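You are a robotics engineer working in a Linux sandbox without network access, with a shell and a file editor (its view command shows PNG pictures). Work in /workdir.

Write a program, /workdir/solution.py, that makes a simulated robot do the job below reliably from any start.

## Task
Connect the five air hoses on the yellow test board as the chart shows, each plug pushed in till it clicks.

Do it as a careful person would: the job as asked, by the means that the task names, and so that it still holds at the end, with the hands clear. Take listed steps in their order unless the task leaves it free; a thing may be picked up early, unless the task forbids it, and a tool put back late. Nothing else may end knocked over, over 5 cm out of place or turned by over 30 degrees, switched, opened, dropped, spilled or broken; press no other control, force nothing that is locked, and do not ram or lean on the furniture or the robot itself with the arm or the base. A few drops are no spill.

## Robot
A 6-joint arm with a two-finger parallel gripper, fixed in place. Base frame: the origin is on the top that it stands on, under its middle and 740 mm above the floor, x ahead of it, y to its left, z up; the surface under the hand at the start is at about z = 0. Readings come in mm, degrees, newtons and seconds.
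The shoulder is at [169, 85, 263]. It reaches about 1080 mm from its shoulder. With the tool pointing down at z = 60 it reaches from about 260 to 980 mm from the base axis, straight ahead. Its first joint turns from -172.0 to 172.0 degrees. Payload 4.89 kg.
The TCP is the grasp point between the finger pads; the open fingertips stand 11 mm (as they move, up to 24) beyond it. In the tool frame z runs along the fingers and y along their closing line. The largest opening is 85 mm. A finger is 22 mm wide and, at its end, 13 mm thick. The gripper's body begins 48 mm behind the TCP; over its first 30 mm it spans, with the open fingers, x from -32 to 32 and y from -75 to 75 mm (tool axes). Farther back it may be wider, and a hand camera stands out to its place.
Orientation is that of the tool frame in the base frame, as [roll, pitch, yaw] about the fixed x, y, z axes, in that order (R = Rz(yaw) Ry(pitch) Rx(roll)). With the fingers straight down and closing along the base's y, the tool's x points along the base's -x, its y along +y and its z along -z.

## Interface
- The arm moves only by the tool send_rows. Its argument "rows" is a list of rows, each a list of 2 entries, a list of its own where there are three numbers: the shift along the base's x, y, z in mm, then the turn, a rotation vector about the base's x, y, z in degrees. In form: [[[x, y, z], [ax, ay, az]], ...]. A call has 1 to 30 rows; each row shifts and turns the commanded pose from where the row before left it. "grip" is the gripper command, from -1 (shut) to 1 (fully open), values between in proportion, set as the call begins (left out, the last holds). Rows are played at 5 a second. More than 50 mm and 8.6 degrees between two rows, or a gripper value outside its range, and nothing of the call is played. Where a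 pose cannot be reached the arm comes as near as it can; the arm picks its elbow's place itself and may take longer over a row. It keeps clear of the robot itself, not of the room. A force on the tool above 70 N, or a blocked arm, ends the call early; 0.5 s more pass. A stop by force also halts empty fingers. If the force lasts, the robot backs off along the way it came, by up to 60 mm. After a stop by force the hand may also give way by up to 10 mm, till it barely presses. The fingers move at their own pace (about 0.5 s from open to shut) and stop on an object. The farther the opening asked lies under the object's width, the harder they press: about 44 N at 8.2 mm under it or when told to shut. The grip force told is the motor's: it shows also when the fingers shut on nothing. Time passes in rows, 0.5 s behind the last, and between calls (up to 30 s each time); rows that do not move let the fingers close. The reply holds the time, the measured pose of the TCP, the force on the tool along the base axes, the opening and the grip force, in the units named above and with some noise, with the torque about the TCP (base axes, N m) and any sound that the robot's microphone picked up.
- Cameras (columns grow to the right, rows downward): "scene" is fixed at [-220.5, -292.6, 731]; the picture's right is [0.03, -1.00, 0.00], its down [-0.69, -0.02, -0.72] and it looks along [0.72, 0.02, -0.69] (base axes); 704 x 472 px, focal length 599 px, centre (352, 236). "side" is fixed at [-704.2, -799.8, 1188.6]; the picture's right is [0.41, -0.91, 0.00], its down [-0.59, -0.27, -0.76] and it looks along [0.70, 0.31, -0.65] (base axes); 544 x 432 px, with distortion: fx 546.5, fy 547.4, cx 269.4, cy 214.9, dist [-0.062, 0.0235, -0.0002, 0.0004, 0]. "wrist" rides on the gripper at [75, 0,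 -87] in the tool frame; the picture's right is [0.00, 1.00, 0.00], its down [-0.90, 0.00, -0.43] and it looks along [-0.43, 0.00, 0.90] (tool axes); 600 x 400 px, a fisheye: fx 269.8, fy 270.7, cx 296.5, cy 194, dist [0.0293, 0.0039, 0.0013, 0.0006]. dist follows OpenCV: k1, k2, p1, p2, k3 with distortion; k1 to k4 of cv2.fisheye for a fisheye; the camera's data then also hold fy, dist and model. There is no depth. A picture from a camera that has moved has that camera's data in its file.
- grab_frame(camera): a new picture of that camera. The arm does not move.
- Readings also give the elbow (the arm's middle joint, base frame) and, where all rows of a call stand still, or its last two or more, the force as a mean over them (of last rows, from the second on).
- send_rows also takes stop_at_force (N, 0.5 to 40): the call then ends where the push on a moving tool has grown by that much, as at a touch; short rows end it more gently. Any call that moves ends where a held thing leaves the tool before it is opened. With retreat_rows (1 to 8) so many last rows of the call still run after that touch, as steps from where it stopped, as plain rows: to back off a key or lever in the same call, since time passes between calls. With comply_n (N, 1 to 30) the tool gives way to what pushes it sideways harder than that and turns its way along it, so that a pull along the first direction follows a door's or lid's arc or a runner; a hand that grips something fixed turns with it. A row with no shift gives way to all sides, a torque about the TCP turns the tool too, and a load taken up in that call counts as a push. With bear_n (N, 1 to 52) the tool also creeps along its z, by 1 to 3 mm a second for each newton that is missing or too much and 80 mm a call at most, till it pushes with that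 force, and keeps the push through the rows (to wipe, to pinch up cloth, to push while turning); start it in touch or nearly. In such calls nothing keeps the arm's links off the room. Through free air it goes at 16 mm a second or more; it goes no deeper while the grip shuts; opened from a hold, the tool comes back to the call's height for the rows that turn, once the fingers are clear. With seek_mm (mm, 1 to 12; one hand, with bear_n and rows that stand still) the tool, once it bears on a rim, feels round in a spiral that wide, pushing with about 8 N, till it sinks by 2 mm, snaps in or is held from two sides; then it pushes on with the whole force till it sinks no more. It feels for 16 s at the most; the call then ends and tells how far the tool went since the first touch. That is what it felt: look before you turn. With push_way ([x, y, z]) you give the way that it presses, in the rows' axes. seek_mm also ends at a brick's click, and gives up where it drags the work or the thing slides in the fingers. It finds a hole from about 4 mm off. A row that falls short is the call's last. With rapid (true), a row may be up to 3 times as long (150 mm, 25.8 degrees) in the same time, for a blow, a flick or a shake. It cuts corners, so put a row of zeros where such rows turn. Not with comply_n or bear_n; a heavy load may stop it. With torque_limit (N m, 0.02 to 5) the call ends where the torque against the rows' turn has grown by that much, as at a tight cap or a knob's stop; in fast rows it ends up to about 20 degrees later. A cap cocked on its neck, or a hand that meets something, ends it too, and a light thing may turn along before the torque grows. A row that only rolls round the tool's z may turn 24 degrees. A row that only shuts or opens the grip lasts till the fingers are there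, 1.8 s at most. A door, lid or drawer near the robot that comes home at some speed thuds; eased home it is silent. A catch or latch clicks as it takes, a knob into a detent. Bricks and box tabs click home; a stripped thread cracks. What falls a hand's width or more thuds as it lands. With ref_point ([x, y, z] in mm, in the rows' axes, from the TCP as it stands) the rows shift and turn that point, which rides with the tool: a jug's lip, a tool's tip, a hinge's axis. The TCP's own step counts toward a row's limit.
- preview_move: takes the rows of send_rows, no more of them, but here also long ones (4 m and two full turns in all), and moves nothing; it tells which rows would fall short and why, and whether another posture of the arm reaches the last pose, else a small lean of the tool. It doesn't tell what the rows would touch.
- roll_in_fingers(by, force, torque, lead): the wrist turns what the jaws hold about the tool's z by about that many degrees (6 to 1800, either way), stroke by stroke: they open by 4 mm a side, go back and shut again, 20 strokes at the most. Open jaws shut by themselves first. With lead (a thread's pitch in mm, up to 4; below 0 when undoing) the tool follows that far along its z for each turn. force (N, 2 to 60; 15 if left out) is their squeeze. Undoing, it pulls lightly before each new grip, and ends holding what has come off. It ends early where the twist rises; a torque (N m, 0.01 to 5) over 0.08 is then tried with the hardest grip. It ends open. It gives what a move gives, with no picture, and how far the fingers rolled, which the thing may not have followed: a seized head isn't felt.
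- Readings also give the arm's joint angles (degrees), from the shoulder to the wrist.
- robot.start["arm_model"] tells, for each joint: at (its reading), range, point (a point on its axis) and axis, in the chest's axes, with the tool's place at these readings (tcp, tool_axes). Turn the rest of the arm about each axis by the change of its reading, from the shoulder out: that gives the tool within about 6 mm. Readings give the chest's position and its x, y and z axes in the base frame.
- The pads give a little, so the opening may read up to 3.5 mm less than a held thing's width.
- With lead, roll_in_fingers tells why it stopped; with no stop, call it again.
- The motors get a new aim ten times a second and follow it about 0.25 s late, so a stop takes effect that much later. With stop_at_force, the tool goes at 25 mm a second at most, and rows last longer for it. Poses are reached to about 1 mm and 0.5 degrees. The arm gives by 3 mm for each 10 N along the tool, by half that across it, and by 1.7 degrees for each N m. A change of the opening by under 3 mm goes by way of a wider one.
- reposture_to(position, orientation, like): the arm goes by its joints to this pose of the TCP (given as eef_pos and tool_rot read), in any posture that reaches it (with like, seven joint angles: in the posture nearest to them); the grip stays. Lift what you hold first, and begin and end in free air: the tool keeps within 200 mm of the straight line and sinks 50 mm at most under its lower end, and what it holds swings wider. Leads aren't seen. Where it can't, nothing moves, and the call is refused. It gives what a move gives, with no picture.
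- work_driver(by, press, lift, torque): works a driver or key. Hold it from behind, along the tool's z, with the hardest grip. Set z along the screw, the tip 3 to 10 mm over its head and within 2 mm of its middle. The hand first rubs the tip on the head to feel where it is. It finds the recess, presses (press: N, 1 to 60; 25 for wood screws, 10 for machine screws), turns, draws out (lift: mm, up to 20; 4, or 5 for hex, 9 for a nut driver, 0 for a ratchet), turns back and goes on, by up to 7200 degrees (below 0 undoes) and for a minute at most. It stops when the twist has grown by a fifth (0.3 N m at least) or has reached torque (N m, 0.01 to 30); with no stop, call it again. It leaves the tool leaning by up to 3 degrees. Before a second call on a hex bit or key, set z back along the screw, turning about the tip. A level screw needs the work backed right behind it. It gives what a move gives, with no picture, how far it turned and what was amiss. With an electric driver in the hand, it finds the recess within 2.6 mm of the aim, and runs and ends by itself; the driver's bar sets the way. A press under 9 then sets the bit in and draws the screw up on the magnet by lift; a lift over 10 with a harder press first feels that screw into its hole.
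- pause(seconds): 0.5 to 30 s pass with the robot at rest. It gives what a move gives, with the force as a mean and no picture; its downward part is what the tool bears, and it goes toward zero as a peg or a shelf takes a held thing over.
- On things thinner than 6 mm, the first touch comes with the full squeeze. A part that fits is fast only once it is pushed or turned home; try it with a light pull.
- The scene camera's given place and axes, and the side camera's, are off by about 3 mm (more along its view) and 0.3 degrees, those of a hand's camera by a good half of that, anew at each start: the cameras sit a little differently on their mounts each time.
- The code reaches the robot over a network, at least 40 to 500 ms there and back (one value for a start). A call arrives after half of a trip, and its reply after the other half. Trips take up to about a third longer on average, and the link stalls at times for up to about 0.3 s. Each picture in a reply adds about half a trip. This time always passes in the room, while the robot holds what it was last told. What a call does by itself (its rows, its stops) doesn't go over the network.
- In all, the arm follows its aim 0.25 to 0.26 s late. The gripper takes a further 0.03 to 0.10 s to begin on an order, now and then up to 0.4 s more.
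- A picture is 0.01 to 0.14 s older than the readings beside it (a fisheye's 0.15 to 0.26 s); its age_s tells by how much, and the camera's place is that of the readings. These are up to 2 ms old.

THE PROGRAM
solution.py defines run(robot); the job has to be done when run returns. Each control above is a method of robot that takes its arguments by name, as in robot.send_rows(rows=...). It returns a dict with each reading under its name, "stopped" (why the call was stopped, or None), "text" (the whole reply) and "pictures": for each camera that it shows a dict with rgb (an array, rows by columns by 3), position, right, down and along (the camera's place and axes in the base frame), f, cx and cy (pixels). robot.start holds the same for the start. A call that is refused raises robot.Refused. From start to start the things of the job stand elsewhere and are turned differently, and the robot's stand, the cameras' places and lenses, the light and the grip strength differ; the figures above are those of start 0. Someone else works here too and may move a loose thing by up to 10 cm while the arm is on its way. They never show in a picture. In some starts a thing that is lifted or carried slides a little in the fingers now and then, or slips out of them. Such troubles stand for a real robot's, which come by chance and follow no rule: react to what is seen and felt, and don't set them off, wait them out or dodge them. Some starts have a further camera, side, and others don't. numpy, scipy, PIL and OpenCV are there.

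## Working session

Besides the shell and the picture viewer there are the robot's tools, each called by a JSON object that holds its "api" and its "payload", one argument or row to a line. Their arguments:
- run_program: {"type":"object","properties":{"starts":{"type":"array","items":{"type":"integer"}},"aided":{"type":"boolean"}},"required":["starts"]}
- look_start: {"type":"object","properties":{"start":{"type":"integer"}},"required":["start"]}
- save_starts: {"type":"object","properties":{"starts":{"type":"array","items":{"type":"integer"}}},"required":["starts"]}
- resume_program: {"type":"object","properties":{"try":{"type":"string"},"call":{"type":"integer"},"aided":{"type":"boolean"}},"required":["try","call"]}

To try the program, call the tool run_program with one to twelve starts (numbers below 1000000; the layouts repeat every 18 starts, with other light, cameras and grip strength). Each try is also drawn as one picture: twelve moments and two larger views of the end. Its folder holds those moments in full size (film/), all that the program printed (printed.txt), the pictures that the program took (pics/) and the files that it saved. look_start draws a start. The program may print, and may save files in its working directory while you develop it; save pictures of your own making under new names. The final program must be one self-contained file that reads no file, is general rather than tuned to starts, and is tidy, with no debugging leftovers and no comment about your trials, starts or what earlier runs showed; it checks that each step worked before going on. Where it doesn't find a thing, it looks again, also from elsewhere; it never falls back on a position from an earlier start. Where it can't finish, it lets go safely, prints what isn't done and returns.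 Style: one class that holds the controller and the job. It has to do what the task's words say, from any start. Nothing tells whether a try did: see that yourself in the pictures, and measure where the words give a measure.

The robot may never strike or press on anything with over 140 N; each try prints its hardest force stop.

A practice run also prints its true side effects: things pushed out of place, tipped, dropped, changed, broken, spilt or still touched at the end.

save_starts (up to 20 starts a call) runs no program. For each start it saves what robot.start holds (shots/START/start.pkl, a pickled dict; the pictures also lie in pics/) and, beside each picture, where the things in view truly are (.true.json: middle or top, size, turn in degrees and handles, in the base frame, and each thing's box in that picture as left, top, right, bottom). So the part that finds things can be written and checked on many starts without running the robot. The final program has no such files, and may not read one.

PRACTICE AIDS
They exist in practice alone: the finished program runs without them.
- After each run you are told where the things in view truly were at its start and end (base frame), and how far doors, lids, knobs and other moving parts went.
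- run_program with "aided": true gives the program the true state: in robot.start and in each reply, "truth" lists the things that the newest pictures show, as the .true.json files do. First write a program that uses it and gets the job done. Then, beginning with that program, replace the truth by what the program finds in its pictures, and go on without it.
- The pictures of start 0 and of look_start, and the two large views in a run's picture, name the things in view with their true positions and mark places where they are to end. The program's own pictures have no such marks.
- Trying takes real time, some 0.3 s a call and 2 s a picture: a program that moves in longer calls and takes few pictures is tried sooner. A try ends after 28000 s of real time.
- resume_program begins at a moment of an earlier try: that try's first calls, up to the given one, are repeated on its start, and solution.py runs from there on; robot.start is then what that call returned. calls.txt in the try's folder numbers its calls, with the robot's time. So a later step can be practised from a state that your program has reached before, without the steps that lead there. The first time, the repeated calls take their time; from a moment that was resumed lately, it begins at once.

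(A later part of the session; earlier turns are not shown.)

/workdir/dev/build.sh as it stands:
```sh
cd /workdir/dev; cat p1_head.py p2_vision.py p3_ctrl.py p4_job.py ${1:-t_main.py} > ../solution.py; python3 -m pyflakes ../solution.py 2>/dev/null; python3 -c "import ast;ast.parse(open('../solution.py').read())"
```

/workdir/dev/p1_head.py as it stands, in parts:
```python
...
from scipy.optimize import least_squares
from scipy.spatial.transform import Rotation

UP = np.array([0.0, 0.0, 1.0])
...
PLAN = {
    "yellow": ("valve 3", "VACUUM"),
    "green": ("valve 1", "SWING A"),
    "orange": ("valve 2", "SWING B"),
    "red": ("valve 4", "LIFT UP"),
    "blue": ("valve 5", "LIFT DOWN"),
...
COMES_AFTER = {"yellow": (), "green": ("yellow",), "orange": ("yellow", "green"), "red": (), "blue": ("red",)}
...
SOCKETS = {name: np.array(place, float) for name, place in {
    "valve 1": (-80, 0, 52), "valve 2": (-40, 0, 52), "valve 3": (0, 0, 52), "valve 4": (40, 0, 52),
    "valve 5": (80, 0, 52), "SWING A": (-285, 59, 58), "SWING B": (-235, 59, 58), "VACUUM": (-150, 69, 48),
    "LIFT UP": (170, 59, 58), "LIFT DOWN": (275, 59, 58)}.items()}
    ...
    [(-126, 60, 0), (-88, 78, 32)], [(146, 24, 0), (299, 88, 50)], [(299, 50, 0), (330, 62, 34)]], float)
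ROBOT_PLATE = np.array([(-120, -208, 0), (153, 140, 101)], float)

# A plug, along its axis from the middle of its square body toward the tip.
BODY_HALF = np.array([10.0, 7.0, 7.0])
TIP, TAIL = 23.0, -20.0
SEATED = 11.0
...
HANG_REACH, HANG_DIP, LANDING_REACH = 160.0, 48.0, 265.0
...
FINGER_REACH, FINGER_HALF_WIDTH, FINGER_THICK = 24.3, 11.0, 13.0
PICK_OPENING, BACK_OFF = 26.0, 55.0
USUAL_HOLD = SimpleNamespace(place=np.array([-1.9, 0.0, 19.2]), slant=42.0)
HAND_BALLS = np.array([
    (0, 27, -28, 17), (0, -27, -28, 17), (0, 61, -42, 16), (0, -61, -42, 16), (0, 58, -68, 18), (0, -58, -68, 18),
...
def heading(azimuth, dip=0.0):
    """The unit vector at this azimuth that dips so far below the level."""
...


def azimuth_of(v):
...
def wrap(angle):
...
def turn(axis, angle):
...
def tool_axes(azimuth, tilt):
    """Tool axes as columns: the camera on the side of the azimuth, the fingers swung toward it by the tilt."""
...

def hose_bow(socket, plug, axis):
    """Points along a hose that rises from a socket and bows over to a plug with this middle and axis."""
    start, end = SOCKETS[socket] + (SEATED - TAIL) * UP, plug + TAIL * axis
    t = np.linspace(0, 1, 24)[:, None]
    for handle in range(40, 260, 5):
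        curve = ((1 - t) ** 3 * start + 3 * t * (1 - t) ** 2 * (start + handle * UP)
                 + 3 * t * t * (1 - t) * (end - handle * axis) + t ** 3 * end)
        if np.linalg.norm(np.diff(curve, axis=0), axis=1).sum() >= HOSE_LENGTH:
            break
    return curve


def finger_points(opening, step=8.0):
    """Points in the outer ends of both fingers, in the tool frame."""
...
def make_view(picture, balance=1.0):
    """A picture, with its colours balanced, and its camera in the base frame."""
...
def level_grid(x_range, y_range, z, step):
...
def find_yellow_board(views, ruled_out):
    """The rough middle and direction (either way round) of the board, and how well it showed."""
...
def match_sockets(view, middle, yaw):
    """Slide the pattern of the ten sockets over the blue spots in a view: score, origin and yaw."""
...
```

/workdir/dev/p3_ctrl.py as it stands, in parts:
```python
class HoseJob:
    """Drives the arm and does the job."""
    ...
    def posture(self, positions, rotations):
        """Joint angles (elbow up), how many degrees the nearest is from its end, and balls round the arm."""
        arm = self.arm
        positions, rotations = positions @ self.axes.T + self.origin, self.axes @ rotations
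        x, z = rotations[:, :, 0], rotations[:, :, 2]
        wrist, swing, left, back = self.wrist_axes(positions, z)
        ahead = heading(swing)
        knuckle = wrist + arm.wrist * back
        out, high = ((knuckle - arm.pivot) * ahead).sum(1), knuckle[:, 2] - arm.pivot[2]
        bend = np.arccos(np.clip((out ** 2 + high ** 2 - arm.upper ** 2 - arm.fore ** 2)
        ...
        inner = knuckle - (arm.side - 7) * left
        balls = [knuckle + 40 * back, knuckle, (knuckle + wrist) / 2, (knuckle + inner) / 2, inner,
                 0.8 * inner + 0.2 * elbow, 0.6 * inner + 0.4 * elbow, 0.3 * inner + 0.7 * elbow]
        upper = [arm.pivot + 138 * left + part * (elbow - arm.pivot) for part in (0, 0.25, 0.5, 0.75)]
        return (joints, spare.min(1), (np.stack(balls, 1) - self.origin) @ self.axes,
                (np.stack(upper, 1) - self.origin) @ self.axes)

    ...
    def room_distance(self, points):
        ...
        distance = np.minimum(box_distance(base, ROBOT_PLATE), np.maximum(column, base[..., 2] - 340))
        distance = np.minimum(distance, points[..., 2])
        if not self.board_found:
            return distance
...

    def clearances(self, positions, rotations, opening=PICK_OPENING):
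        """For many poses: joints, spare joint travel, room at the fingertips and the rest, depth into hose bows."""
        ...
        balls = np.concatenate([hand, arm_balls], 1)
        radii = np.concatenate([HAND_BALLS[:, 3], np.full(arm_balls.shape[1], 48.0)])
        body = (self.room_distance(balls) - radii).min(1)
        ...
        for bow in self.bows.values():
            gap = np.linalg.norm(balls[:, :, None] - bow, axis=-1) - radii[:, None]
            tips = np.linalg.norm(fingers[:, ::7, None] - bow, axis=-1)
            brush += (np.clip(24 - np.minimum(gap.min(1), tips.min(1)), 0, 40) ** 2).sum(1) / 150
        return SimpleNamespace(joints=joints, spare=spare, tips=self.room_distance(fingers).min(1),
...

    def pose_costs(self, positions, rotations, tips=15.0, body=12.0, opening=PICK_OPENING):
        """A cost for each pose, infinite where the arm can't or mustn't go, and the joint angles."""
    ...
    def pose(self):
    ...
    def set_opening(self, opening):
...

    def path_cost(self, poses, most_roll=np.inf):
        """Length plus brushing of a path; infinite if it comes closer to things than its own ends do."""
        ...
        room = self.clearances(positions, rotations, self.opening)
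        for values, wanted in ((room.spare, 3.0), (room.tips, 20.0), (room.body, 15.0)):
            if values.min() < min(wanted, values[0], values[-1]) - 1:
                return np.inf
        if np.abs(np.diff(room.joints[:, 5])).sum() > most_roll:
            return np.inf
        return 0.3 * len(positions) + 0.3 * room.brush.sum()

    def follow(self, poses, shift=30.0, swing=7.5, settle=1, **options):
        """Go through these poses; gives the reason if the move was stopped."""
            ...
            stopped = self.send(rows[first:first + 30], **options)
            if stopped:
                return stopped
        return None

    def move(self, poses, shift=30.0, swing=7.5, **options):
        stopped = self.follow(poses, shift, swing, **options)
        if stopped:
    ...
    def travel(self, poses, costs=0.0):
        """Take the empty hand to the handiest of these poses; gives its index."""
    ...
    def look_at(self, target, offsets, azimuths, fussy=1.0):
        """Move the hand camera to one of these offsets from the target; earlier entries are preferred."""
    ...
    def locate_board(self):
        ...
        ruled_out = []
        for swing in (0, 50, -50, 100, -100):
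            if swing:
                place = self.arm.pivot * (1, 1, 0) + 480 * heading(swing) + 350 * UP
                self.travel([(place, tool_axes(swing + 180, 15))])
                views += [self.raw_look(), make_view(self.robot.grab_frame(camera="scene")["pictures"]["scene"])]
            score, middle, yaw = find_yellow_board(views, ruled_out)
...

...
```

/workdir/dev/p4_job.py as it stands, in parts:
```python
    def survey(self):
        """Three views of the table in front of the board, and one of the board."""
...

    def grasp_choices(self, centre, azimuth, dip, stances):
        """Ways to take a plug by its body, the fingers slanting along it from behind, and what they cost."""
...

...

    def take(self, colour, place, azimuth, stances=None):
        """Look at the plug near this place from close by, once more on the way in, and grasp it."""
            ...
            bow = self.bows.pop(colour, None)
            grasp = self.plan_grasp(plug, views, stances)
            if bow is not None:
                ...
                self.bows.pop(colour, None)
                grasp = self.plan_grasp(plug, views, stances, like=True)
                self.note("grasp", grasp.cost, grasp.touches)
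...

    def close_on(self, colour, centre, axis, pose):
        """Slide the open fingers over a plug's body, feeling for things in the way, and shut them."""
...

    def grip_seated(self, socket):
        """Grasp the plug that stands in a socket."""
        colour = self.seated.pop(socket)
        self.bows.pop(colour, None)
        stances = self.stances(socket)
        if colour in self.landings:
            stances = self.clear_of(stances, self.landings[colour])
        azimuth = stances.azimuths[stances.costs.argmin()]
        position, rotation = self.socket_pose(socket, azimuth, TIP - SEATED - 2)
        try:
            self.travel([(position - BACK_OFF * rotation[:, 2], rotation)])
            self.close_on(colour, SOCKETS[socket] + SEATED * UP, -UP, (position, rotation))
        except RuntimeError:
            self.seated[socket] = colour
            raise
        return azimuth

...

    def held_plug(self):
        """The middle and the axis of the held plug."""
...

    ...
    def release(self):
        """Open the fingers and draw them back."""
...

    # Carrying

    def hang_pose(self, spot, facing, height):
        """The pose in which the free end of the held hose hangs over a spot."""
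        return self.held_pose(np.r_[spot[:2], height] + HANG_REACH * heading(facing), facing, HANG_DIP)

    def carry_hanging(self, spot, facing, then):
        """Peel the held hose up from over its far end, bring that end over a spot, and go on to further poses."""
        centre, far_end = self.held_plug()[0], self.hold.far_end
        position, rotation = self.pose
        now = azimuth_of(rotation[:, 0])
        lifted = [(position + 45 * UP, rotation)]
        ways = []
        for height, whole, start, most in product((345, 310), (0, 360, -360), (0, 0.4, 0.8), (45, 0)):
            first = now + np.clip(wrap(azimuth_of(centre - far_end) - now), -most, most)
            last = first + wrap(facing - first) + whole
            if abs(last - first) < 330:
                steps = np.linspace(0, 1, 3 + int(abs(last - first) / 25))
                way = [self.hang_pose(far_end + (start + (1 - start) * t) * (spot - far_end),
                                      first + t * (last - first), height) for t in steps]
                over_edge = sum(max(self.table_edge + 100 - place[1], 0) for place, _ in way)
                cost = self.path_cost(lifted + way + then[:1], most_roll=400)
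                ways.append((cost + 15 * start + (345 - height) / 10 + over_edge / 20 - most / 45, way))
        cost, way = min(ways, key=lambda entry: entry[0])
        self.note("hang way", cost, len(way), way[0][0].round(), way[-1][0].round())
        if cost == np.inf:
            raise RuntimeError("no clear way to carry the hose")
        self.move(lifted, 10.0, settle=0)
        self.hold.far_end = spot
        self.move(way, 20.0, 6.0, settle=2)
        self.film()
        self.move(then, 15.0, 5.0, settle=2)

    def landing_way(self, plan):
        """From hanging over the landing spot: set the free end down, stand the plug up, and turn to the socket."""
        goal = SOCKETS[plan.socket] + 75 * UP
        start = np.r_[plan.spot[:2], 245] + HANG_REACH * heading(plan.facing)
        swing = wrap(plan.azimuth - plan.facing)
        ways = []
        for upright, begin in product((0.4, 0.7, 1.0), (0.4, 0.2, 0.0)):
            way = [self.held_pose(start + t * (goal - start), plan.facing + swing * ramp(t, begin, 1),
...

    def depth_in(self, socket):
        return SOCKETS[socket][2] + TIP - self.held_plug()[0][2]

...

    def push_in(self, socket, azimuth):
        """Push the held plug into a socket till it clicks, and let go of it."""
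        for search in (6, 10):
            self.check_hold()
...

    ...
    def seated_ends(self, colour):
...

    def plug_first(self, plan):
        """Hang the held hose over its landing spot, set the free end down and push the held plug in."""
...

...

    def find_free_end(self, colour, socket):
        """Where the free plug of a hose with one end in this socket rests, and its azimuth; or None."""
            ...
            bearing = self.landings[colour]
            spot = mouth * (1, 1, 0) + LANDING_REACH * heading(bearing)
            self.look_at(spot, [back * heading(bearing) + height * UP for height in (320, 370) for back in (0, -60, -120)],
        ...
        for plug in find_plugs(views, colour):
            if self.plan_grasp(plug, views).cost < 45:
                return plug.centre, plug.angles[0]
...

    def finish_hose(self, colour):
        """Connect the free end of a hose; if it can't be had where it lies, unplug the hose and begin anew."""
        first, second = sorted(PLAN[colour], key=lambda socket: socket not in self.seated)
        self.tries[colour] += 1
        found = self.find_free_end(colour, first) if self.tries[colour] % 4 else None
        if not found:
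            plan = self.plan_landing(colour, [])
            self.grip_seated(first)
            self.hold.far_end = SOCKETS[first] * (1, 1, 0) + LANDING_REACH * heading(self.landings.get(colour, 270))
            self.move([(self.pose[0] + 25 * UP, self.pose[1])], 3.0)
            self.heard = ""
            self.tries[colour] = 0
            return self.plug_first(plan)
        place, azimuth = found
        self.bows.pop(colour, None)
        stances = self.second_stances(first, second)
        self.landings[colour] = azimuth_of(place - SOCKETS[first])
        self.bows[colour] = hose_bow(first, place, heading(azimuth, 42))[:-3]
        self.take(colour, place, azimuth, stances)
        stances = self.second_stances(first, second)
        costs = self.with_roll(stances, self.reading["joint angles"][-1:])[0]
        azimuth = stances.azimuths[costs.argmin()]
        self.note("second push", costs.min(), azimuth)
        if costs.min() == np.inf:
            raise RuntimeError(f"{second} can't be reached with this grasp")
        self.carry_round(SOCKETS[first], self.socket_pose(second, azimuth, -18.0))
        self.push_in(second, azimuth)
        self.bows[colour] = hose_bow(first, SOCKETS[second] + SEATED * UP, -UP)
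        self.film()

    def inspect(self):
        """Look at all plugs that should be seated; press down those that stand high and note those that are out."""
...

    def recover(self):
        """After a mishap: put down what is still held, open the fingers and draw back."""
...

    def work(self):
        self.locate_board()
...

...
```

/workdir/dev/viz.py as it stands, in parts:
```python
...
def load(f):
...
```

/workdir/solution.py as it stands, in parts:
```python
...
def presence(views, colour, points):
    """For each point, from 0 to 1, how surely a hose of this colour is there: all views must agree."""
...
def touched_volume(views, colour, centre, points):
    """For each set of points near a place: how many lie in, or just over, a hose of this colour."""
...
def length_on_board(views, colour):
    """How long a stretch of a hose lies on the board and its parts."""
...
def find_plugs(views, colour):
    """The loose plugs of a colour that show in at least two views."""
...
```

View /tmp/a.png

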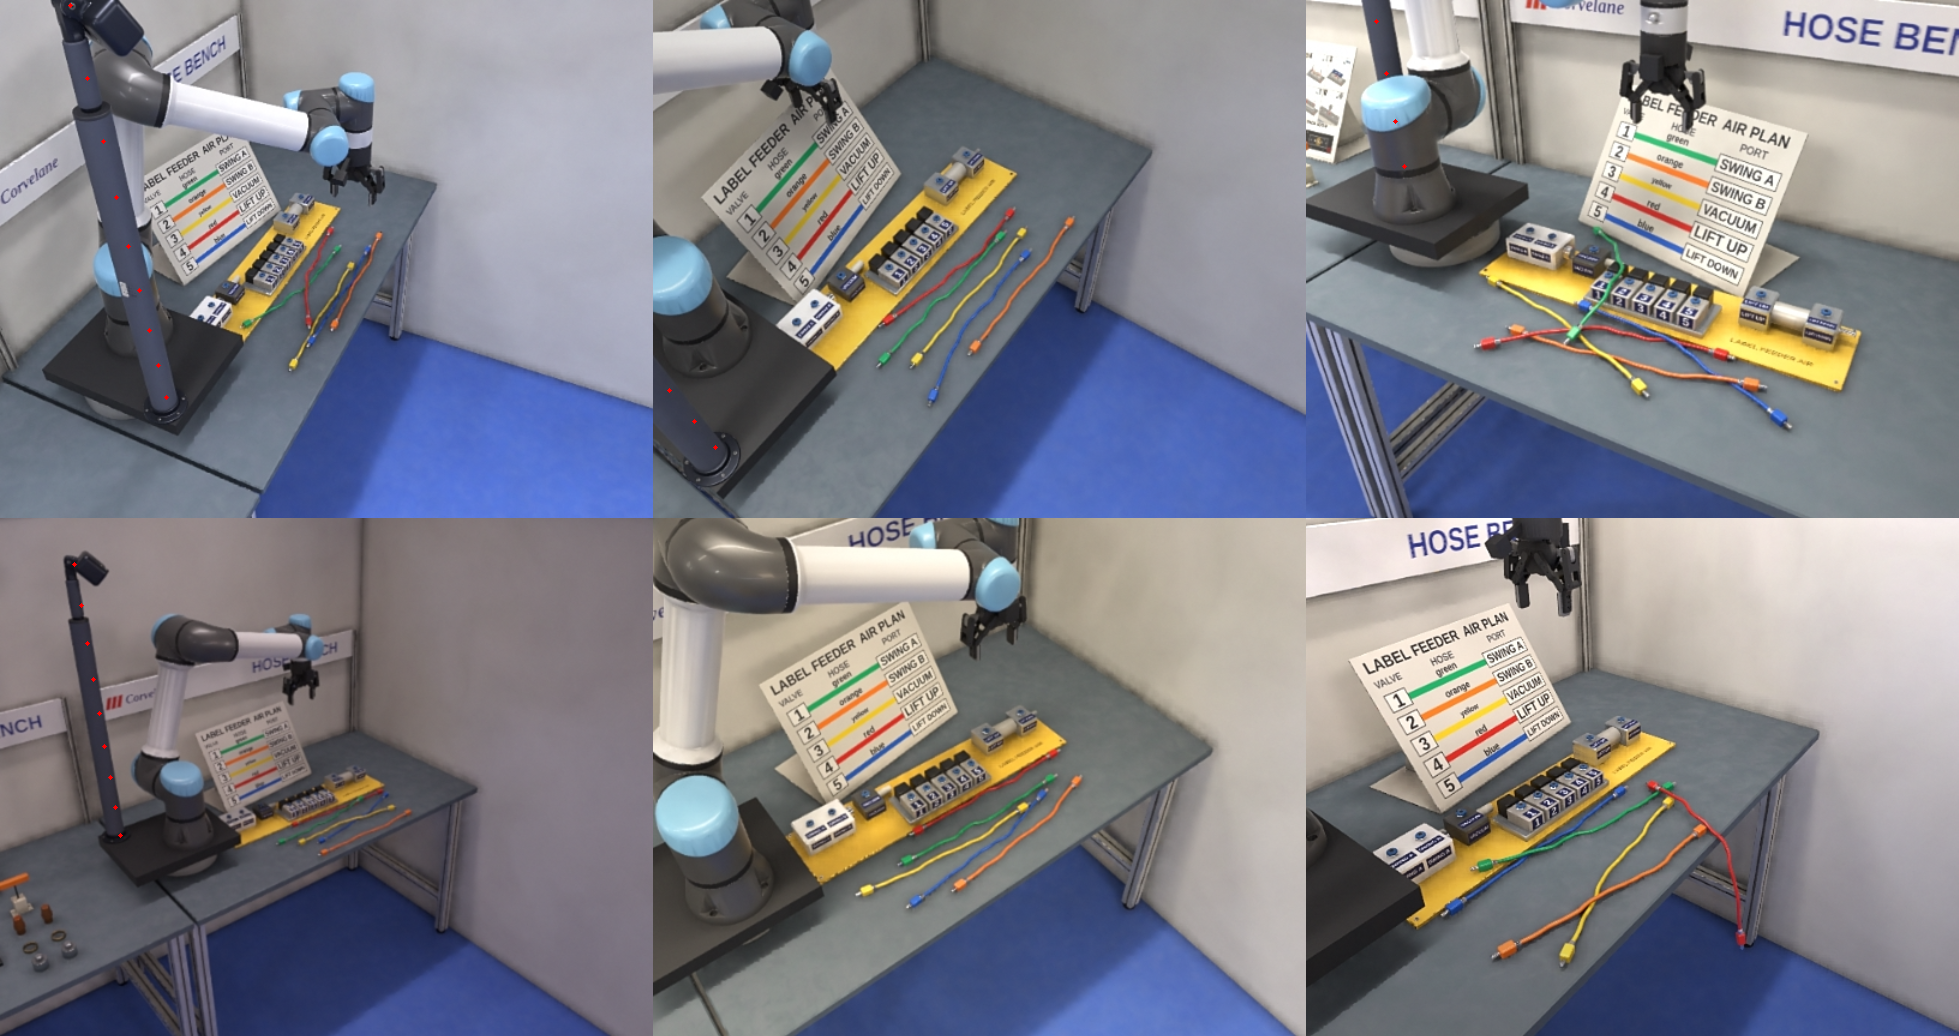

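```bash
cd /workdir/dev; cp p4_job.py old_p4_a.py; python3 - <<'E'
def sub(f,*pairs):
    s=open(f).read()
    for a,b in pairs:
        assert s.count(a)==1,(f,a,s.count(a))
        s=s.replace(a,b)
    open(f,'w').write(s)
sub('p1_head.py',
('from scipy.spatial.transform import Rotation','from scipy.spatial.distance import cdist\nfrom scipy.spatial.transform import Rotation'),
('''ROBOT_PLATE = np.array([(-120, -208, 0), (153, 140, 101)], float)
''','''# The robot's own plate and the mast on it, in the base frame.
ROBOT_PLATE = np.array([(-120, -208, 0), (153, 140, 101)], float)
ROBOT_MAST, MAST_RADIUS = np.array([-80.0, -168.0]), 40.0
'''),
('''USUAL_HOLD = SimpleNamespace(place=np.array([-1.9, 0.0, 19.2]), slant=42.0)
''','''SLANTS = (42.0, 49.0, 35.0, 56.0)
'''),
('''def hose_bow(''','''def spread(*options):
    """All combinations of some options, one array for each."""
    return np.array(list(product(*options)), float).T


def usual_hold(slant):
    """How a plug sits in fingers that slant so much against it."""
    axis, back = heading(0, slant - 90), heading(0, slant)
    return SimpleNamespace(place=FINGER_REACH * UP - 5 * axis + 2 * back, slant=slant)


def held_pose(hold, centre, azimuth, dip):
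    """The tool pose that has a held plug at this place, dipping so far, the camera toward the azimuth."""
    rotation = tool_axes(azimuth, 90 - hold.slant - dip)
    return centre - rotation @ hold.place, rotation


def socket_pose(hold, socket, azimuth, depth):
    """The tool pose that has a held plug upright, its tip so deep in a socket."""
    return held_pose(hold, SOCKETS[socket] + (TIP - depth) * UP, azimuth, 90.0)


def hanging_place(spot, facing, height):
    """Where to hold a plug so that the other end of its hose hangs over a spot."""
    return spot * (1, 1, 0) + HANG_REACH * heading(facing) + np.multiply.outer(height, UP)


def landing_spot(socket, bearing):
    return SOCKETS[socket] * (1, 1, 0) + LANDING_REACH * heading(bearing)


def crowding(azimuth, trailing):
    """The cost of having the hand on the side to which the held hose trails."""
    return np.maximum(85 - np.abs(wrap(azimuth - trailing)), 0) ** 2 / 200


def hose_bow('''))
sub('p3_ctrl.py',
('''        balls = [knuckle + 40 * back, knuckle, (knuckle + wrist) / 2, (knuckle + inner) / 2, inner,
                 0.8 * inner + 0.2 * elbow, 0.6 * inner + 0.4 * elbow, 0.3 * inner + 0.7 * elbow]
''','''        balls = [knuckle + 40 * back, knuckle, (knuckle + wrist) / 2, (knuckle + inner) / 2, inner,
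                 0.8 * inner + 0.2 * elbow, 0.6 * inner + 0.4 * elbow, 0.3 * inner + 0.7 * elbow]
        balls += [elbow + side * left for side in (7, 70, 120, 155)]
'''),
('''        distance = np.minimum(distance, points[..., 2])
''','''        mast = np.linalg.norm(base[..., :2] - ROBOT_MAST, axis=-1) - MAST_RADIUS
        distance = np.minimum(distance, np.minimum(mast, points[..., 2]))
'''),
('''np.full(arm_balls.shape[1], 48.0)])''','''[48.0] * 8, [62.0] * 4])'''),
('''            gap = np.linalg.norm(balls[:, :, None] - bow, axis=-1) - radii[:, None]
            tips = np.linalg.norm(fingers[:, ::7, None] - bow, axis=-1)
''','''            gap = cdist(balls.reshape(-1, 3), bow).reshape(len(balls), -1, len(bow)) - radii[:, None]
            tips = cdist(fingers[:, ::7].reshape(-1, 3), bow).reshape(len(balls), -1, len(bow))
'''),
('''    def path_cost(self, poses, most_roll=np.inf):''','''    def path_cost(self, poses, margin=15.0):'''),
('''((room.spare, 3.0), (room.tips, 20.0), (room.body, 15.0))''','''((room.spare, 2.0), (room.tips, margin), (room.body, margin))'''),
('''        if np.abs(np.diff(room.joints[:, 5])).sum() > most_roll:
            return np.inf
''',''),
('''            if stopped:
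                return stopped
        return None
''','''            if stopped:
                return stopped
            if np.linalg.norm(self.pose[0] - positions[min(first + 30, len(shifts))]) > 12:
                return "the arm fell short"
        return None
'''),
('''        for swing in (0, 50, -50, 100, -100):
            if swing:
                place = self.arm.pivot * (1, 1, 0) + 480 * heading(swing) + 350 * UP
                self.travel([(place, tool_axes(swing + 180, 15))])
''','''        for swing in (None, 0, 90, -90):
            if swing is not None:
                self.travel([(np.r_[position[:2], 400.0], tool_axes(azimuth_of(-position) + swing, 0))])
'''))
s=open('p4_job.py').read()
a=s.index('    def grasp_choices('); b=s.index('    def take(')
s=s[:a]+'''    def grasp_choices(self, centre, azimuth, dip, sequel):
        """Ways to take a plug by its body, the fingers slanting along it from behind, and what they cost.

        The sequel gives, for each slant, the stances from which the plug could then be pushed in.
        """
        slants, lifts, skews = spread(SLANTS, (-2, 0, 1, 1.5, 2, 3, 4.5, 6), (0, 8, -8, 16, -16))
        axes = heading(azimuth + skews, dip)
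        rotations = tool_axes(azimuth + skews, 90 - slants - dip)
        ends = centre + 5 * axes + lifts[:, None] * heading(azimuth + skews, dip - 90)
        positions = ends - FINGER_REACH * rotations[:, :, 2]
        costs, joints = self.pose_costs(positions, rotations, tips=0.2, body=6.0)
        costs += self.pose_costs(positions - BACK_OFF * rotations[:, :, 2], rotations)[0] / 2
        costs += ((slants - SLANTS[0]) / 6) ** 2 + (lifts + 2) ** 2 / 6 + (skews / 6) ** 2
        for slant, stances in sequel.items():
            winding = np.maximum(np.abs(stances.rolls - joints[slants == slant, 5:]) - stances.free_roll, 0)
            costs[slants == slant] += (stances.costs + winding).min(1)
        return costs, positions, rotations, axes

    def plan_grasp(self, plug, views, sequel, like=False):
        """The best way to take a plug that keeps the fingers off the other hoses."""
        azimuth, dip = plug.angles[:2]
        centre = plug.centre
        if centre[2] < 11.5 and abs(dip) < 9:
            centre, dip = np.r_[centre[:2], BODY_HALF[2]], 0.0
        costs, positions, rotations, axes = self.grasp_choices(centre, azimuth, dip, sequel)
        costs += 25 * sum(np.linalg.norm(centre - place) < 12 for place in self.refused)
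        if like:
            costs[np.abs(self.posture(positions, rotations)[0][:, 5] - self.reading["joint angles"][-1]) > 40] = np.inf
        fingers = positions[:, None] + finger_points(PICK_OPENING, 3.0) @ rotations.transpose(0, 2, 1)
        touches = {other: touched_volume(views, other, centre, fingers) for other in PLAN if other != plug.colour}
        total = costs + 3 * np.sqrt(sum(touches.values()))
        without = {other: (costs + 3 * np.sqrt(sum(touches.values()) - count)).min() for other, count in touches.items()}
        best = int(np.argmin(total))
        return SimpleNamespace(plug=plug, centre=centre, axis=axes[best], pose=(positions[best], rotations[best]),
                               cost=total[best], without=without, touches={other: int(n[best]) for other, n in touches.items() if n[best]})

'''+s[b:]
s=s.replace("def take(self, colour, place, azimuth, stances=None):","def take(self, colour, place, azimuth, sequel):").replace("self.plan_grasp(plug, views, stances)","self.plan_grasp(plug, views, sequel)").replace("self.plan_grasp(plug, views, stances, like=True)","self.plan_grasp(plug, views, sequel, like=True)")
a=s.index('    def grip_seated('); b=s.index('    def held_plug(')
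s=s[:a]+'''    def grip_seated(self, socket):
        """Grasp the plug that stands in a socket."""
        colour = self.seated.pop(socket)
        bow = self.bows.pop(colour)
        hold = usual_hold(SLANTS[0])
        stances = self.stances(hold, socket, azimuth_of(bow[len(bow) // 2] - SOCKETS[socket]))
        position, rotation = socket_pose(hold, socket, stances.azimuths[stances.costs.argmin()], TIP - SEATED - 2)
        try:
            self.bows[colour] = bow[4:-4]
            self.travel([(position - BACK_OFF * rotation[:, 2], rotation)])
            self.close_on(colour, SOCKETS[socket] + SEATED * UP, -UP, (position, rotation))
        finally:
            self.seated[socket], self.bows[colour] = colour, bow

'''+s[b:]
a=s.index('    # Carrying'); b=s.index('    def depth_in(')
s=s[:a]+'''    # Carrying

    def steer(self, stages):
        """The cheapest smooth way for the held plug through one choice of each stage, or None.

        A stage gives for each choice the plug's middle, the hand's azimuth, the plug's dip and a cost.
        """
        usual_step = np.array([10.0, 10.0, 12.0, 20.0, 20.0, 28.0])
        position, rotation = self.pose
        lifted = (position + 35 * UP, rotation)
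        total, before, trail = np.zeros(1), self.posture(lifted[0][None], rotation[None])[0], []
        for centres, azimuths, dips, costs in stages:
            positions, rotations = held_pose(self.hold, centres, azimuths, dips)
            more, joints = self.pose_costs(positions, rotations, tips=2.0, opening=self.opening)
            effort = cdist(joints / usual_step, before / usual_step, "sqeuclidean")
            ways = np.where(effort < 9, total + effort, np.inf)
            trail.append((positions, rotations, ways.argmin(1)))
            total, before = ways.min(1) + costs + more, joints
            if total.min() == np.inf:
                self.note("steer fails at", len(trail), len(stages))
                return None
        way, choice = [], total.argmin()
        for positions, rotations, earlier in trail[::-1]:
            way.insert(0, (positions[choice], rotations[choice]))
            choice = earlier[choice]
        self.note("steer", total.min(), [round(azimuth_of(r[:, 0]) % 360) for _, r in way], self.path_cost([lifted] + way, 5.0))
        return [lifted] + way if self.path_cost([lifted] + way, 5.0) < np.inf else None

    def carry(self, way):
        self.move(way[:1], 10.0, settle=0)
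        self.move(way[1:], 18.0, 6.0, settle=2)

    def edge_risk(self, places):
        return np.maximum(self.table_edge + 100 - places[..., 1], 0) / 20

    def hanging_stages(self, spot, facing):
        """Peel the held hose up from over its far end, carry it hanging, and set that end down on a spot."""
        centre, axis = self.held_plug()
        first_dip = np.degrees(np.arcsin(-axis[2]))
        far_end = np.clip(self.hold.far_end, (-260, self.table_edge + 80, 0), (330, 40, 0))
        azimuths, heights, nods, dx, dy = spread(range(0, 360, 15), (345, 310), (0, -15, 15), (0, -70, 70), (0, 50, -40))
        strays = (345 - heights) / 35 + np.abs(nods) / 15 + np.hypot(dx, dy) / 50
        stages = []
        for rise, along in zip((0.25, 0.45, 0.65, 0.85) + (1.0,) * 8, (0.0,) * 4 + tuple(np.linspace(0, 1, 8))):
            under = far_end + along * (spot - far_end) + np.stack([dx, dy, 0 * dx], 1)
            centres = centre + rise * (hanging_place(under, azimuths, heights) - centre)
            askew = (1 - rise) * (wrap(azimuths - azimuth_of(centre - far_end)) / 30) ** 2
            stages.append((centres, azimuths, first_dip + rise * (HANG_DIP + nods - first_dip),
                           strays + askew + self.edge_risk(centres) + self.edge_risk(under)))
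        swings, nods = spread(range(-60, 61, 15), (0, -15, 15))
        for height in (300.0, 245.0):
            stages.append((hanging_place(spot, facing + swings, height), facing + swings, HANG_DIP + nods,
                           (swings / 25) ** 2 + np.abs(nods) / 8))
        return stages

    def landing_stages(self, socket, bearing):
        """With the free end of the held hose on the table: stand the plug up, turn, and come over a socket."""
        facing = bearing + 180
        start, goal = hanging_place(landing_spot(socket, bearing), facing, 245.0), SOCKETS[socket] + 70 * UP
        swings, nods, sides, rises = spread(range(-165, 166, 15), (0, -15, -30), (0, 50, -50, 100, -100), (0, -25, 35))
        stages = []
        for t in (0.2, 0.4, 0.6, 0.8, 1.0):
            strays = (1 - t) * np.outer(sides, heading(facing + 90)) + np.outer(rises, UP) * (t < 1)
            costs = (1 - t) ** 2 * (swings / 25) ** 2 + np.abs(nods) / 15 + np.linalg.norm(strays, axis=1) / 30
            stages.append((start + t * (goal - start) + strays, facing + swings,
                           np.interp(t, (0, 0.4), (HANG_DIP, 90)) + nods, costs + crowding(facing + swings, bearing)))
        return stages + [self.socket_stage(socket, self.first_stances(self.hold, socket, bearing))]

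    @staticmethod
    def socket_stage(socket, stances):
        return SOCKETS[socket] + (TIP + 18) * UP, stances.azimuths, 90.0, stances.costs

    def round_stages(self, anchor, goal, last_dip):
        """Swing the held plug round the front of its hose's seated end, to over a place."""
        centre, axis = self.held_plug()
        bearings = [wrap(azimuth_of(place - anchor) + 90) - 90 for place in (centre, goal)]
        radii = [np.linalg.norm((place - anchor)[:2]) for place in (centre, goal)]
        dips = np.degrees(np.arcsin(-axis[2])), last_dip
        swings, nods, bulges, heights = spread(range(-135, 136, 15), (0, -15, -30), (0, -40, 30), (125, 170))
        stages = []
        for t in np.linspace(0, 1, 9)[1:]:
            bearing = np.interp(t, (0, 1), bearings)
            radius = np.minimum(np.interp(t, (0, 1), radii) + bulges * np.sin(np.pi * t), 265)
            centres = anchor * (1, 1, 0) + np.outer(radius, heading(bearing)) + np.outer(heights, UP)
            costs = (swings / 90) ** 2 + np.abs(nods) / 15 + np.abs(bulges) / 40 + (heights - 125) / 45
            stages.append((centres, bearing + swings, np.interp(t, (0, 0.8), dips) + nods,
                           costs + crowding(bearing + swings, bearing + 180)))
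        return stages

    def lay_down(self, views, others):
        """Lay the held hose along the board where it is least in the way of the other hoses and their plugs."""
        lanes = []
        for x, y, facing in product(range(-140, 261, 50), np.arange(self.table_edge + 70, -90, 15.0), (180, 168, 192, 20)):
            line = np.array([x, y, 4.0]) + np.linspace(-185, 185, 75)[:, None] * heading(facing)
            if line[:, 1].min() < self.table_edge + 55 or line[:, 1].max() > -80:
                continue
            ends = held_pose(self.hold, np.array([hanging_place(line[0], facing, 300.0), line[-1] + 16 * UP]), facing,
                             np.array([HANG_DIP, 0.0]))
            cost = self.pose_costs(*ends, tips=2.0)[0].sum() + 2 * self.edge_risk(line).mean()
            if cost < np.inf:
                strip = line[:, None] + np.linspace(-24, 24, 13)[:, None] * heading(facing + 90)
                cover = sum(presence(views, other, strip) for other in PLAN if other != self.hold.colour)
                cost += 40 * cover.mean() + 30 * cover[-8:].mean()
                cost += sum(np.maximum(45 - np.linalg.norm(line - place, axis=1).min(), 0) / 5 for place in others)
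                lanes.append((cost, line[0], facing))
        for cost, spot, facing in sorted(lanes, key=lambda lane: lane[0])[:20:4]:
            self.note("lane", cost, spot, facing)
            swings = np.array([0.0, 10, -10, 20, -20])
            way = self.steer(self.hanging_stages(spot, facing) + [
                (spot + reach * heading(facing) + height * UP, facing + swings, dip, np.abs(swings) / 10)
                for reach, height, dip in ((235, 190, 36), (310, 130, 25), (345, 70, 12), (370, 16, 0))])
            if way:
                self.hold.far_end = spot
                self.carry(way)
                self.film()
                return self.release()
        raise RuntimeError("no room to lay the hose down")

    # Plugging in

    def stances(self, hold, socket, trailing=None):
        """The sides from which the hand may push a plug into a socket, with their costs and wrist rolls."""
        azimuths = np.arange(130.0, 411.0, 10.0)
        positions, rotations = socket_pose(hold, socket, azimuths, TIP - SEATED)
        costs, joints = self.pose_costs(positions, rotations, tips=-5.0, body=4.0, opening=2 * BODY_HALF[1])
        costs += self.pose_costs(positions + 40 * UP, rotations, tips=8.0)[0] / 2
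        costs += self.pose_costs(positions - BACK_OFF * rotations[:, :, 2], rotations, tips=8.0)[0] / 2
        costs += np.abs(azimuths - 270) / 40 + (0 if trailing is None else crowding(azimuths, trailing))
        return SimpleNamespace(azimuths=azimuths, costs=costs, rolls=joints[:, 5], free_roll=120.0)

    def first_stances(self, hold, socket, bearing):
        """Stances for a hose's first plug; turning the plug far would drag the free end round with it."""
        stances = self.stances(hold, socket, bearing)
        stances.costs += np.maximum(np.abs(wrap(stances.azimuths - bearing - 180)) - 60, 0) ** 2 / 300
        return stances

    def first_sequel(self, colour):
        """For each slant, the handiest stance at either socket of a loose hose, which may turn freely on the way."""
        return {slant: SimpleNamespace(rolls=0.0, free_roll=360.0, costs=min(
            self.stances(usual_hold(slant), socket).costs.min() for socket in PLAN[colour])) for slant in SLANTS}

    def second_sequel(self, first, second):
        trailing = azimuth_of(SOCKETS[first] - SOCKETS[second])
        return {slant: self.stances(usual_hold(slant), second, trailing) for slant in SLANTS}

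    def plan_landings(self, views):
        """Sockets for the held plug, with bearings on which the other plug can await its turn; the best first."""
        colour = self.hold.colour
        plans = []
        for first, second in (PLAN[colour], PLAN[colour][::-1]):
            sequel = self.second_sequel(first, second)
            for bearing in np.arange(195.0, 346.0, 10.0):
                spot = landing_spot(first, bearing)
                if not self.table_edge + 60 < spot[1] < -95:
                    continue
                stances = self.first_stances(self.hold, first, bearing)
                swings = np.arange(-60.0, 61.0, 15.0)
                facings = bearing + 180 + swings
                hangs, joints = self.pose_costs(*held_pose(self.hold, hanging_place(spot, facings, 280.0), facings, HANG_DIP))
                costs = (hangs + (swings / 20) ** 2)[:, None] + stances.costs
                costs += np.maximum(np.abs(stances.rolls - joints[:, 5:]) - stances.free_roll, 0)
                cost = costs.min()
                if cost == np.inf:
                    continue
                drift = 0.15 * wrap(stances.azimuths[costs.min(0).argmin()] - bearing - 180)
                for stray in drift + np.array([0, 10, -10]):
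                    place = landing_spot(first, bearing + stray) + 18 * UP
                    cost += min(self.grasp_choices(place, bearing + stray, 42.0, sequel)[0].min(), 150) / 3
                spot = landing_spot(first, bearing + drift)
                around = level_grid((-36, 37), (-36, 37), 4, 3) + spot
                cost += 20 * sum(presence(views, other, around).mean() for other in PLAN if other != colour)
                plans.append((cost + 2 * self.edge_risk(spot) + max(spot[1] + 130, 0) / 10, first, bearing, drift))
        return sorted(plans)

'''+s[b:]
s=s.replace("self.socket_pose(socket, azimuth,","socket_pose(self.hold, socket, azimuth,")
s=s.replace('''    def push_in(self, socket, azimuth):
        """Push the held plug into a socket till it clicks, and let go of it."""
''','''    def push_in(self, socket):
        """Push the held plug into the socket under it till it clicks, and let go of it."""
        azimuth = azimuth_of(self.pose[1][:, 0])
''')
a=s.index('    def plug_first('); b=s.index('    def find_free_end(')
s=s[:a]+'''    def plug_first(self, views):
        """Carry the held hose to one of its sockets, set the free end down in front, and push the held plug in."""
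        colour = self.hold.colour
        for cost, socket, bearing, drift in self.plan_landings(views)[:6]:
            spot = landing_spot(socket, bearing)
            self.note("landing", cost, socket, bearing, drift)
            way = self.steer(self.hanging_stages(spot, bearing + 180) + self.landing_stages(socket, bearing))
            if way:
                self.hold.far_end = spot
                self.carry(way)
                self.film()
                self.expect_free_end(colour, socket, bearing + drift)
                return self.push_in(socket)
        self.refused.append(self.held_plug()[0])
        raise RuntimeError(f"no clear way to the sockets of the {colour} hose")

    def expect_free_end(self, colour, socket, bearing):
        self.landings[colour] = bearing
        self.bows[colour] = hose_bow(socket, landing_spot(socket, bearing) + 18 * UP, heading(bearing, 42))[:-3]

    def begin_hose(self):
        """Connect one end of the next hose, or first move a hose that is in the way of that."""
        views = self.survey()
        loose = [colour for colour in PLAN if not self.seated_ends(colour)]
        ready = [colour for colour in loose if not set(COMES_AFTER[colour]) & set(loose)]
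        sequels = {colour: self.first_sequel(colour) if colour in ready else {} for colour in loose}
        plugs = [plug for colour in loose for plug in find_plugs(views, colour)]
        grasps = sorted((self.plan_grasp(plug, views, sequels[plug.colour]) for plug in plugs), key=lambda grasp: grasp.cost)
        self.note("grasps", *[f"{g.plug.colour}{g.centre.round().astype(int).tolist()}={g.cost:.0f}{''.join(c[0] for c in g.touches)}" for g in grasps])
        grasps = [grasp for grasp in grasps if grasp.cost < np.inf]
        across = [colour for colour in loose if colour != "yellow" and length_on_board(views, colour) > 55]
        movable = [grasp for grasp in grasps if self.shifted.count(grasp.plug.colour) < 2]
        wanted = [grasp for grasp in grasps if grasp.plug.colour in ready and set(across) <= {grasp.plug.colour}]
        if not wanted:
            aside = [grasp for grasp in movable if grasp.plug.colour in across] or movable
        else:
            aside = [grasp for grasp in movable if grasp.cost < wanted[0].cost - 12 and any(
                other.without.get(grasp.plug.colour, np.inf) < wanted[0].cost - 18 for other in wanted)]
        choices = aside or wanted or [grasp for grasp in grasps if grasp.plug.colour in ready]
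        if not choices:
            raise RuntimeError("no plug can be taken")
        plug = choices[0].plug
        self.note("CHOSE", plug.colour, "aside" if aside else "", across)
        self.take(plug.colour, plug.centre, plug.angles[0], {} if aside else sequels[plug.colour])
        twins = [other.centre for other in plugs if other.colour == plug.colour and other is not plug]
        self.hold.far_end = twins[0] if len(twins) == 1 else plug.centre - 360 * heading(plug.angles[0])
        if aside:
            self.shifted.append(plug.colour)
            self.lay_down(views, [other.centre for other in plugs if other.colour != plug.colour])
        else:
            self.plug_first(views)

'''+s[b:]
s=s.replace("spot = mouth * (1, 1, 0) + LANDING_REACH * heading(bearing)","spot = landing_spot(socket, bearing)").replace("self.plan_grasp(plug, views).cost < 45","self.plan_grasp(plug, views, {}).cost < 45")
a=s.index('    def finish_hose('); b=s.index('    def inspect(')
s=s[:a]+'''    def finish_hose(self, colour):
        """Connect the free end of a hose; if it can't be had where it lies, unplug the hose and begin anew."""
        first, second = sorted(PLAN[colour], key=lambda socket: socket not in self.seated)
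        self.tries[colour] += 1
        found = self.find_free_end(colour, first) if self.tries[colour] % 4 else None
        if not found:
            self.grip_seated(first)
            self.hold.far_end = landing_spot(first, self.landings[colour])
            self.move([(self.pose[0] + 25 * UP, self.pose[1])], 3.0)
            del self.seated[first], self.bows[colour]
            self.heard = ""
            self.tries[colour] = 0
            return self.plug_first([])
        place, azimuth = found
        del self.bows[colour]
        sequel = self.second_sequel(first, second)
        self.expect_free_end(colour, first, azimuth_of(place - SOCKETS[first]))
        self.take(colour, place, azimuth, sequel)
        stances = self.stances(self.hold, second, azimuth_of(SOCKETS[first] - SOCKETS[second]))
        way = self.steer(self.round_stages(SOCKETS[first], SOCKETS[second], 90.0) + [self.socket_stage(second, stances)])
        if not way:
            raise RuntimeError(f"no clear way to {second}")
        self.carry(way)
        self.push_in(second)
        self.bows[colour] = hose_bow(first, SOCKETS[second] + SEATED * UP, -UP)
        self.film()

'''+s[b:]
a=s.index('    def recover('); b=s.index('    def work(')
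s=s[:a]+'''    def put_down(self):
        """Put the held plug back on the table."""
        colour = self.hold.colour
        if not self.seated_ends(colour):
            self.bows.pop(colour, None)
            return self.lay_down([], [])
        socket, = self.seated_ends(colour)
        bearing = self.landings[colour]
        spot = landing_spot(socket, bearing)
        swings = np.arange(-30.0, 31.0, 10.0)
        way = self.steer(self.round_stages(SOCKETS[socket], spot, 42.0) + [
            (spot + height * UP, bearing + swings, 42.0, np.abs(swings) / 10) for height in (70, 24)])
        if way:
            self.carry(way)
        self.expect_free_end(colour, socket, bearing)

    def recover(self):
        """After a mishap: put down what is still held, open the fingers and draw back."""
        try:
            if self.hold and self.reading["opening"] > 9 and self.held_plug()[0][2] > 30:
                self.put_down()
        except RuntimeError as trouble:
            print(f"A hose could not be put down as planned: {trouble}")
        self.hold = None
        self.set_opening(PICK_OPENING)
        position, rotation = self.pose
        self.follow([(position - BACK_OFF * rotation[:, 2], rotation)], 12.0)

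'''+s[b:]
open('p4_job.py','w').write(s)
E
sh build.sh
cat > fake.py <<'E'
"""kinematic stand-in: python3 fake.py seed layouts..."""
import sys,json,time,os
from viz import *
import solution as S
LAY={}
def truth(n):
    T={}
    for cam in ('side','scene','wrist'):
        f=f'../shots/{n}/pics/000_{cam}.true.json'
        if os.path.exists(f):
            t=json.load(open(f)); t=t if isinstance(t,list) else t.get('things',t)
            for x in t: T[(x['name'],tuple(x['centre']))]=x
    return list(T.values())
def frame(n):
    f=f'/tmp/frame{n}.pkl'
    if not os.path.exists(f):
        st=pickle.load(open(f'../shots/{n}/start.pkl','rb'))
        V=[make_view(p) for k,p in st['pictures'].items() if k!='wrist']
        sc,mid,yaw=find_yellow_board(V,[])
        yaw=90.0 if abs(yaw-90)<30 else 0.0
        best=max((match_sockets(v,mid,yaw) for v in V),key=lambda b:b[0])
        o=best[1] if abs(wrap(best[2]-yaw))<5 else mid-turn(UP,yaw)@(0,28,0)
        pickle.dump((o,yaw),open(f,'wb'))
    return pickle.load(open(f,'rb'))
class Fake(HoseJob):
    def __init__(s,n,seed,verbose):
        st=pickle.load(open(f'../shots/{n}/start.pkl','rb')); s.rng=np.random.default_rng(seed*100+n); s.verbose=verbose
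        super().__init__(SimpleNamespace(start=st,Refused=KeyError)); s.reading=dict(st); s.truth=None; s.n=n
        s.origin,yaw=frame(n); s.axes=turn(UP,yaw); s.board_found=True; s.table_edge=-300.; s.opening=26.; s.worst=99; s.lines=[]
        s.P={}
        for c in PLAN:
            q=[(np.array(x['centre'])-s.origin)@s.axes for x in truth(n) if x['name']==c+' hose plug']
            q=[p for p in q if p[2]>0 and p[1]<-50] if seed==0 else []
            if len(q)<2:
                m=np.array([s.rng.uniform(-80,100),s.rng.uniform(-220,-120),7]); h=heading(s.rng.uniform(-12,12)); q=[m+190*h,m-190*h]
            s.P[c]=[s.mk(c,np.r_[q[i][:2],7],azimuth_of(q[i]-q[1-i])+s.rng.normal()*12,0) for i in (0,1)]
        S.find_plugs=lambda views,c:list(s.P[c]); S.fit_plug=lambda views,c,centre,a=None:min(s.P[c],key=lambda p:np.linalg.norm(p.centre-centre))
        S.length_on_board=lambda *a:0; S.touched_volume=lambda v,c,ce,p:np.zeros(len(p)); S.presence=lambda v,c,p:np.zeros(p.shape[:-1])
    def mk(s,c,p,az,dip): return SimpleNamespace(colour=c,centre=p,angles=np.array([az,dip,0.]),axis=heading(az,dip),sound=True)
    def send(s,rows,**o):
        r=s.reading; p=np.array(r['eef_pos'],float); R=Rotation.from_euler('xyz',r['tool_rot'],degrees=True); PP=[];RR=[]
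        for a,b in rows:
            assert np.linalg.norm(a)<=50 and np.linalg.norm(b)<=8.6,(a,b)
            p=p+a; R=Rotation.from_rotvec(b,degrees=True)*R; PP.append((p-s.origin)@s.axes); RR.append(s.axes.T@R.as_matrix())
        room=s.clearances(np.array(PP),np.array(RR),s.opening)
        J=np.vstack([np.delete(r['joint angles'],2),room.joints])
        if room.spare.min()<0 or room.body.min()<2 or np.abs(np.diff(J,axis=0)).max()>25: s.note('MISHAP','BAD',room.spare.min(),room.body.min(),np.abs(np.diff(J,axis=0)).max())
        if room.brush.max()>12: s.note('brush',room.brush.max())
        s.worst=min(s.worst,room.body.min())
        r.update(eef_pos=p,tool_rot=R.as_euler('xyz',degrees=True),time_s=r['time_s']+.2*len(rows)+.7); r['joint angles']=np.insert(room.joints[-1],2,0)
        if 'grip' in o: r['opening']=14. if o['grip']<-.99 else (o['grip']+1)*42.5
        if 'stop_at_force' in o and s.hold and o['stop_at_force']<5: s.heard+=' snap'
    def locate_board(s):
        p,r=s.pose; s.move([(np.r_[p[:2],340],r)])
    def look(s): return None
    def film(s): pass
    def keep(s,*a,**k): pass
    def tell(s,p): pass
    def check_hold(s): pass
    def inspect(s):
        S.sample=lambda *a:0; HoseJob.inspect(s); S.sample=sample
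    def expect_free_end(s,c,sock,b):
        super().expect_free_end(c,sock,b)
        if sock not in s.seated:
            b+=s.rng.normal()*10; s.P[c]=[s.mk(c,SOCKETS[sock]*(1,1,0)+s.rng.uniform(250,295)*heading(b)+17*UP,b+s.rng.normal()*15,s.rng.uniform(34,45))]
    def find_free_end(s,c,sock):
        b=s.landings[c]
        s.look_at(landing_spot(sock,b),[back*heading(b)+h*UP for h in (320,370) for back in (0,-60,-120)],b+np.array([0,20,-20,45,-45,90,-90]))
        return s.P[c][0].centre,s.P[c][0].angles[0]
    def note(s,*t):
        line=f"{s.n}[{s.reading['time_s']:.0f}] "+" ".join(str(np.round(np.asarray(x,float),1).tolist() if isinstance(x,(np.ndarray,float,np.floating)) else x) for x in t)
        s.lines.append(line)
        if s.verbose or t[0] in ('MISHAP','SEATED','steer fails at','brush'): print(line[:200])
if __name__=='__main__':
    seed=int(sys.argv[1]); L=[int(a) for a in sys.argv[2:]]
    for n in L:
        t=time.time(); j=Fake(n,seed,len(L)==1); j.work(); print('   origin',j.origin.round(),'worst %.0f cpu %.0f'%(j.worst,time.time()-t))
E
python3 fake.py 0 3
```

```text
3[13] grasps yellow[-149, -155, 7]=2 green[-199, -112, 7]=2 orange[-131, -246, 7]=2 orange[251, -242, 7]=2 blue[-93, -189, 7]=2 blue[278, -102, 7]=2 yellow[230, -182, 7]=6 green[180, -72, 7]=9 red[280
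3[13] CHOSE yellow  []
3[20] grasp 2.0 {}
3[26] hold 14.0 0.1 [-4.5, -0.0, 21.6] 42.0
3[26] landing 4.6 valve 3 305.0 5.2
3[26] steer 27.0 [180, 180, 165, 165, 165, 150, 135, 135, 135, 135, 135, 135, 125, 125, 125, 125, 125, 140, 155, 160] 14.7
3[46] push False 6.0 [-0.0, -0.0] [-0.1, 0.1, -0.1] ['snap']
3[61] grasp 1.3 {}
3[66] hold 14.0 0.1 [-1.9, -0.0, 19.2] 42.0
3[66] steer 18.6 [293, 288, 284, 279, 274, 270, 265, 260, 260] 11.4
3[82] push False 6.0 [0.0, 0.0] [-0.1, 0.1, -0.1] ['snap']
3[94] grasps orange[-131, -246, 7]=2 orange[251, -242, 7]=2 blue[-93, -189, 7]=2 blue[278, -102, 7]=2 green[-199, -112, 7]=2 green[180, -72, 7]=10 red[280, -71, 7]=23 red[-102, -53, 7]=inf
3[94] CHOSE green  []
3[101] grasp 2.3 {}
3[107] hold 14.0 0.1 [-4.5, -0.0, 21.6] 42.0
3[107] landing 27.6 valve 1 315.0 15.8
3[107] steer 36.5 [180, 180, 180, 180, 180, 180, 180, 180, 180, 180, 165, 150, 150, 150, 165, 180, 195, 225, 240, 240] 15.6
3[129] push False 6.0 [-0.0, 0.0] [-0.1, 0.1, -0.1] ['snap']
3[142] grasp 18.9 {}
3[148] hold 14.0 0.1 [-1.9, -0.0, 19.2] 42.0
3[148] steer 56.4 [301, 281, 277, 272, 268, 278, 288, 299, 300] 12.6
3[164] push False 6.0 [0.0, 0.0] [-0.1, 0.1, -0.1] ['snap']
3[176] grasps blue[-93, -189, 7]=2 blue[278, -102, 7]=2 orange[-131, -246, 7]=4 orange[251, -242, 7]=4 red[280, -71, 7]=23 red[-102, -53, 7]=inf
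3[176] CHOSE orange  []
3[185] grasp 4.1 {}
3[190] hold 14.0 0.1 [-4.4, -0.0, 21.8] 49.0
3[190] landing 116.0 SWING B 305.0 21.8
3[190] steer fails at 20 20
3[190] landing 206.0 SWING B 295.0 23.2
3[190] steer fails at 20 20
3[190] landing 217.4 SWING B 285.0 24.8
3[190] steer fails at 20 20
3[190] landing 269.8 SWING B 315.0 20.2
3[190] steer 156.1 [165, 165, 180, 180, 180, 180, 180, 180, 195, 210, 210, 210, 195, 195, 240, 255, 255, 270, 270, 270] 22.2
3[215] push False 6.0 [0.0, 0.0] [-0.1, 0.1, -0.1] ['snap']
3[228] MISHAP the orange plug could not be made out or reached
3[239] MISHAP the orange plug could not be made out or reached
3[251] MISHAP the orange plug could not be made out or reached
3[254] SEATED 5 mishaps 3
   origin [ 32. 482.   0.] worst 5 cpu 21
```

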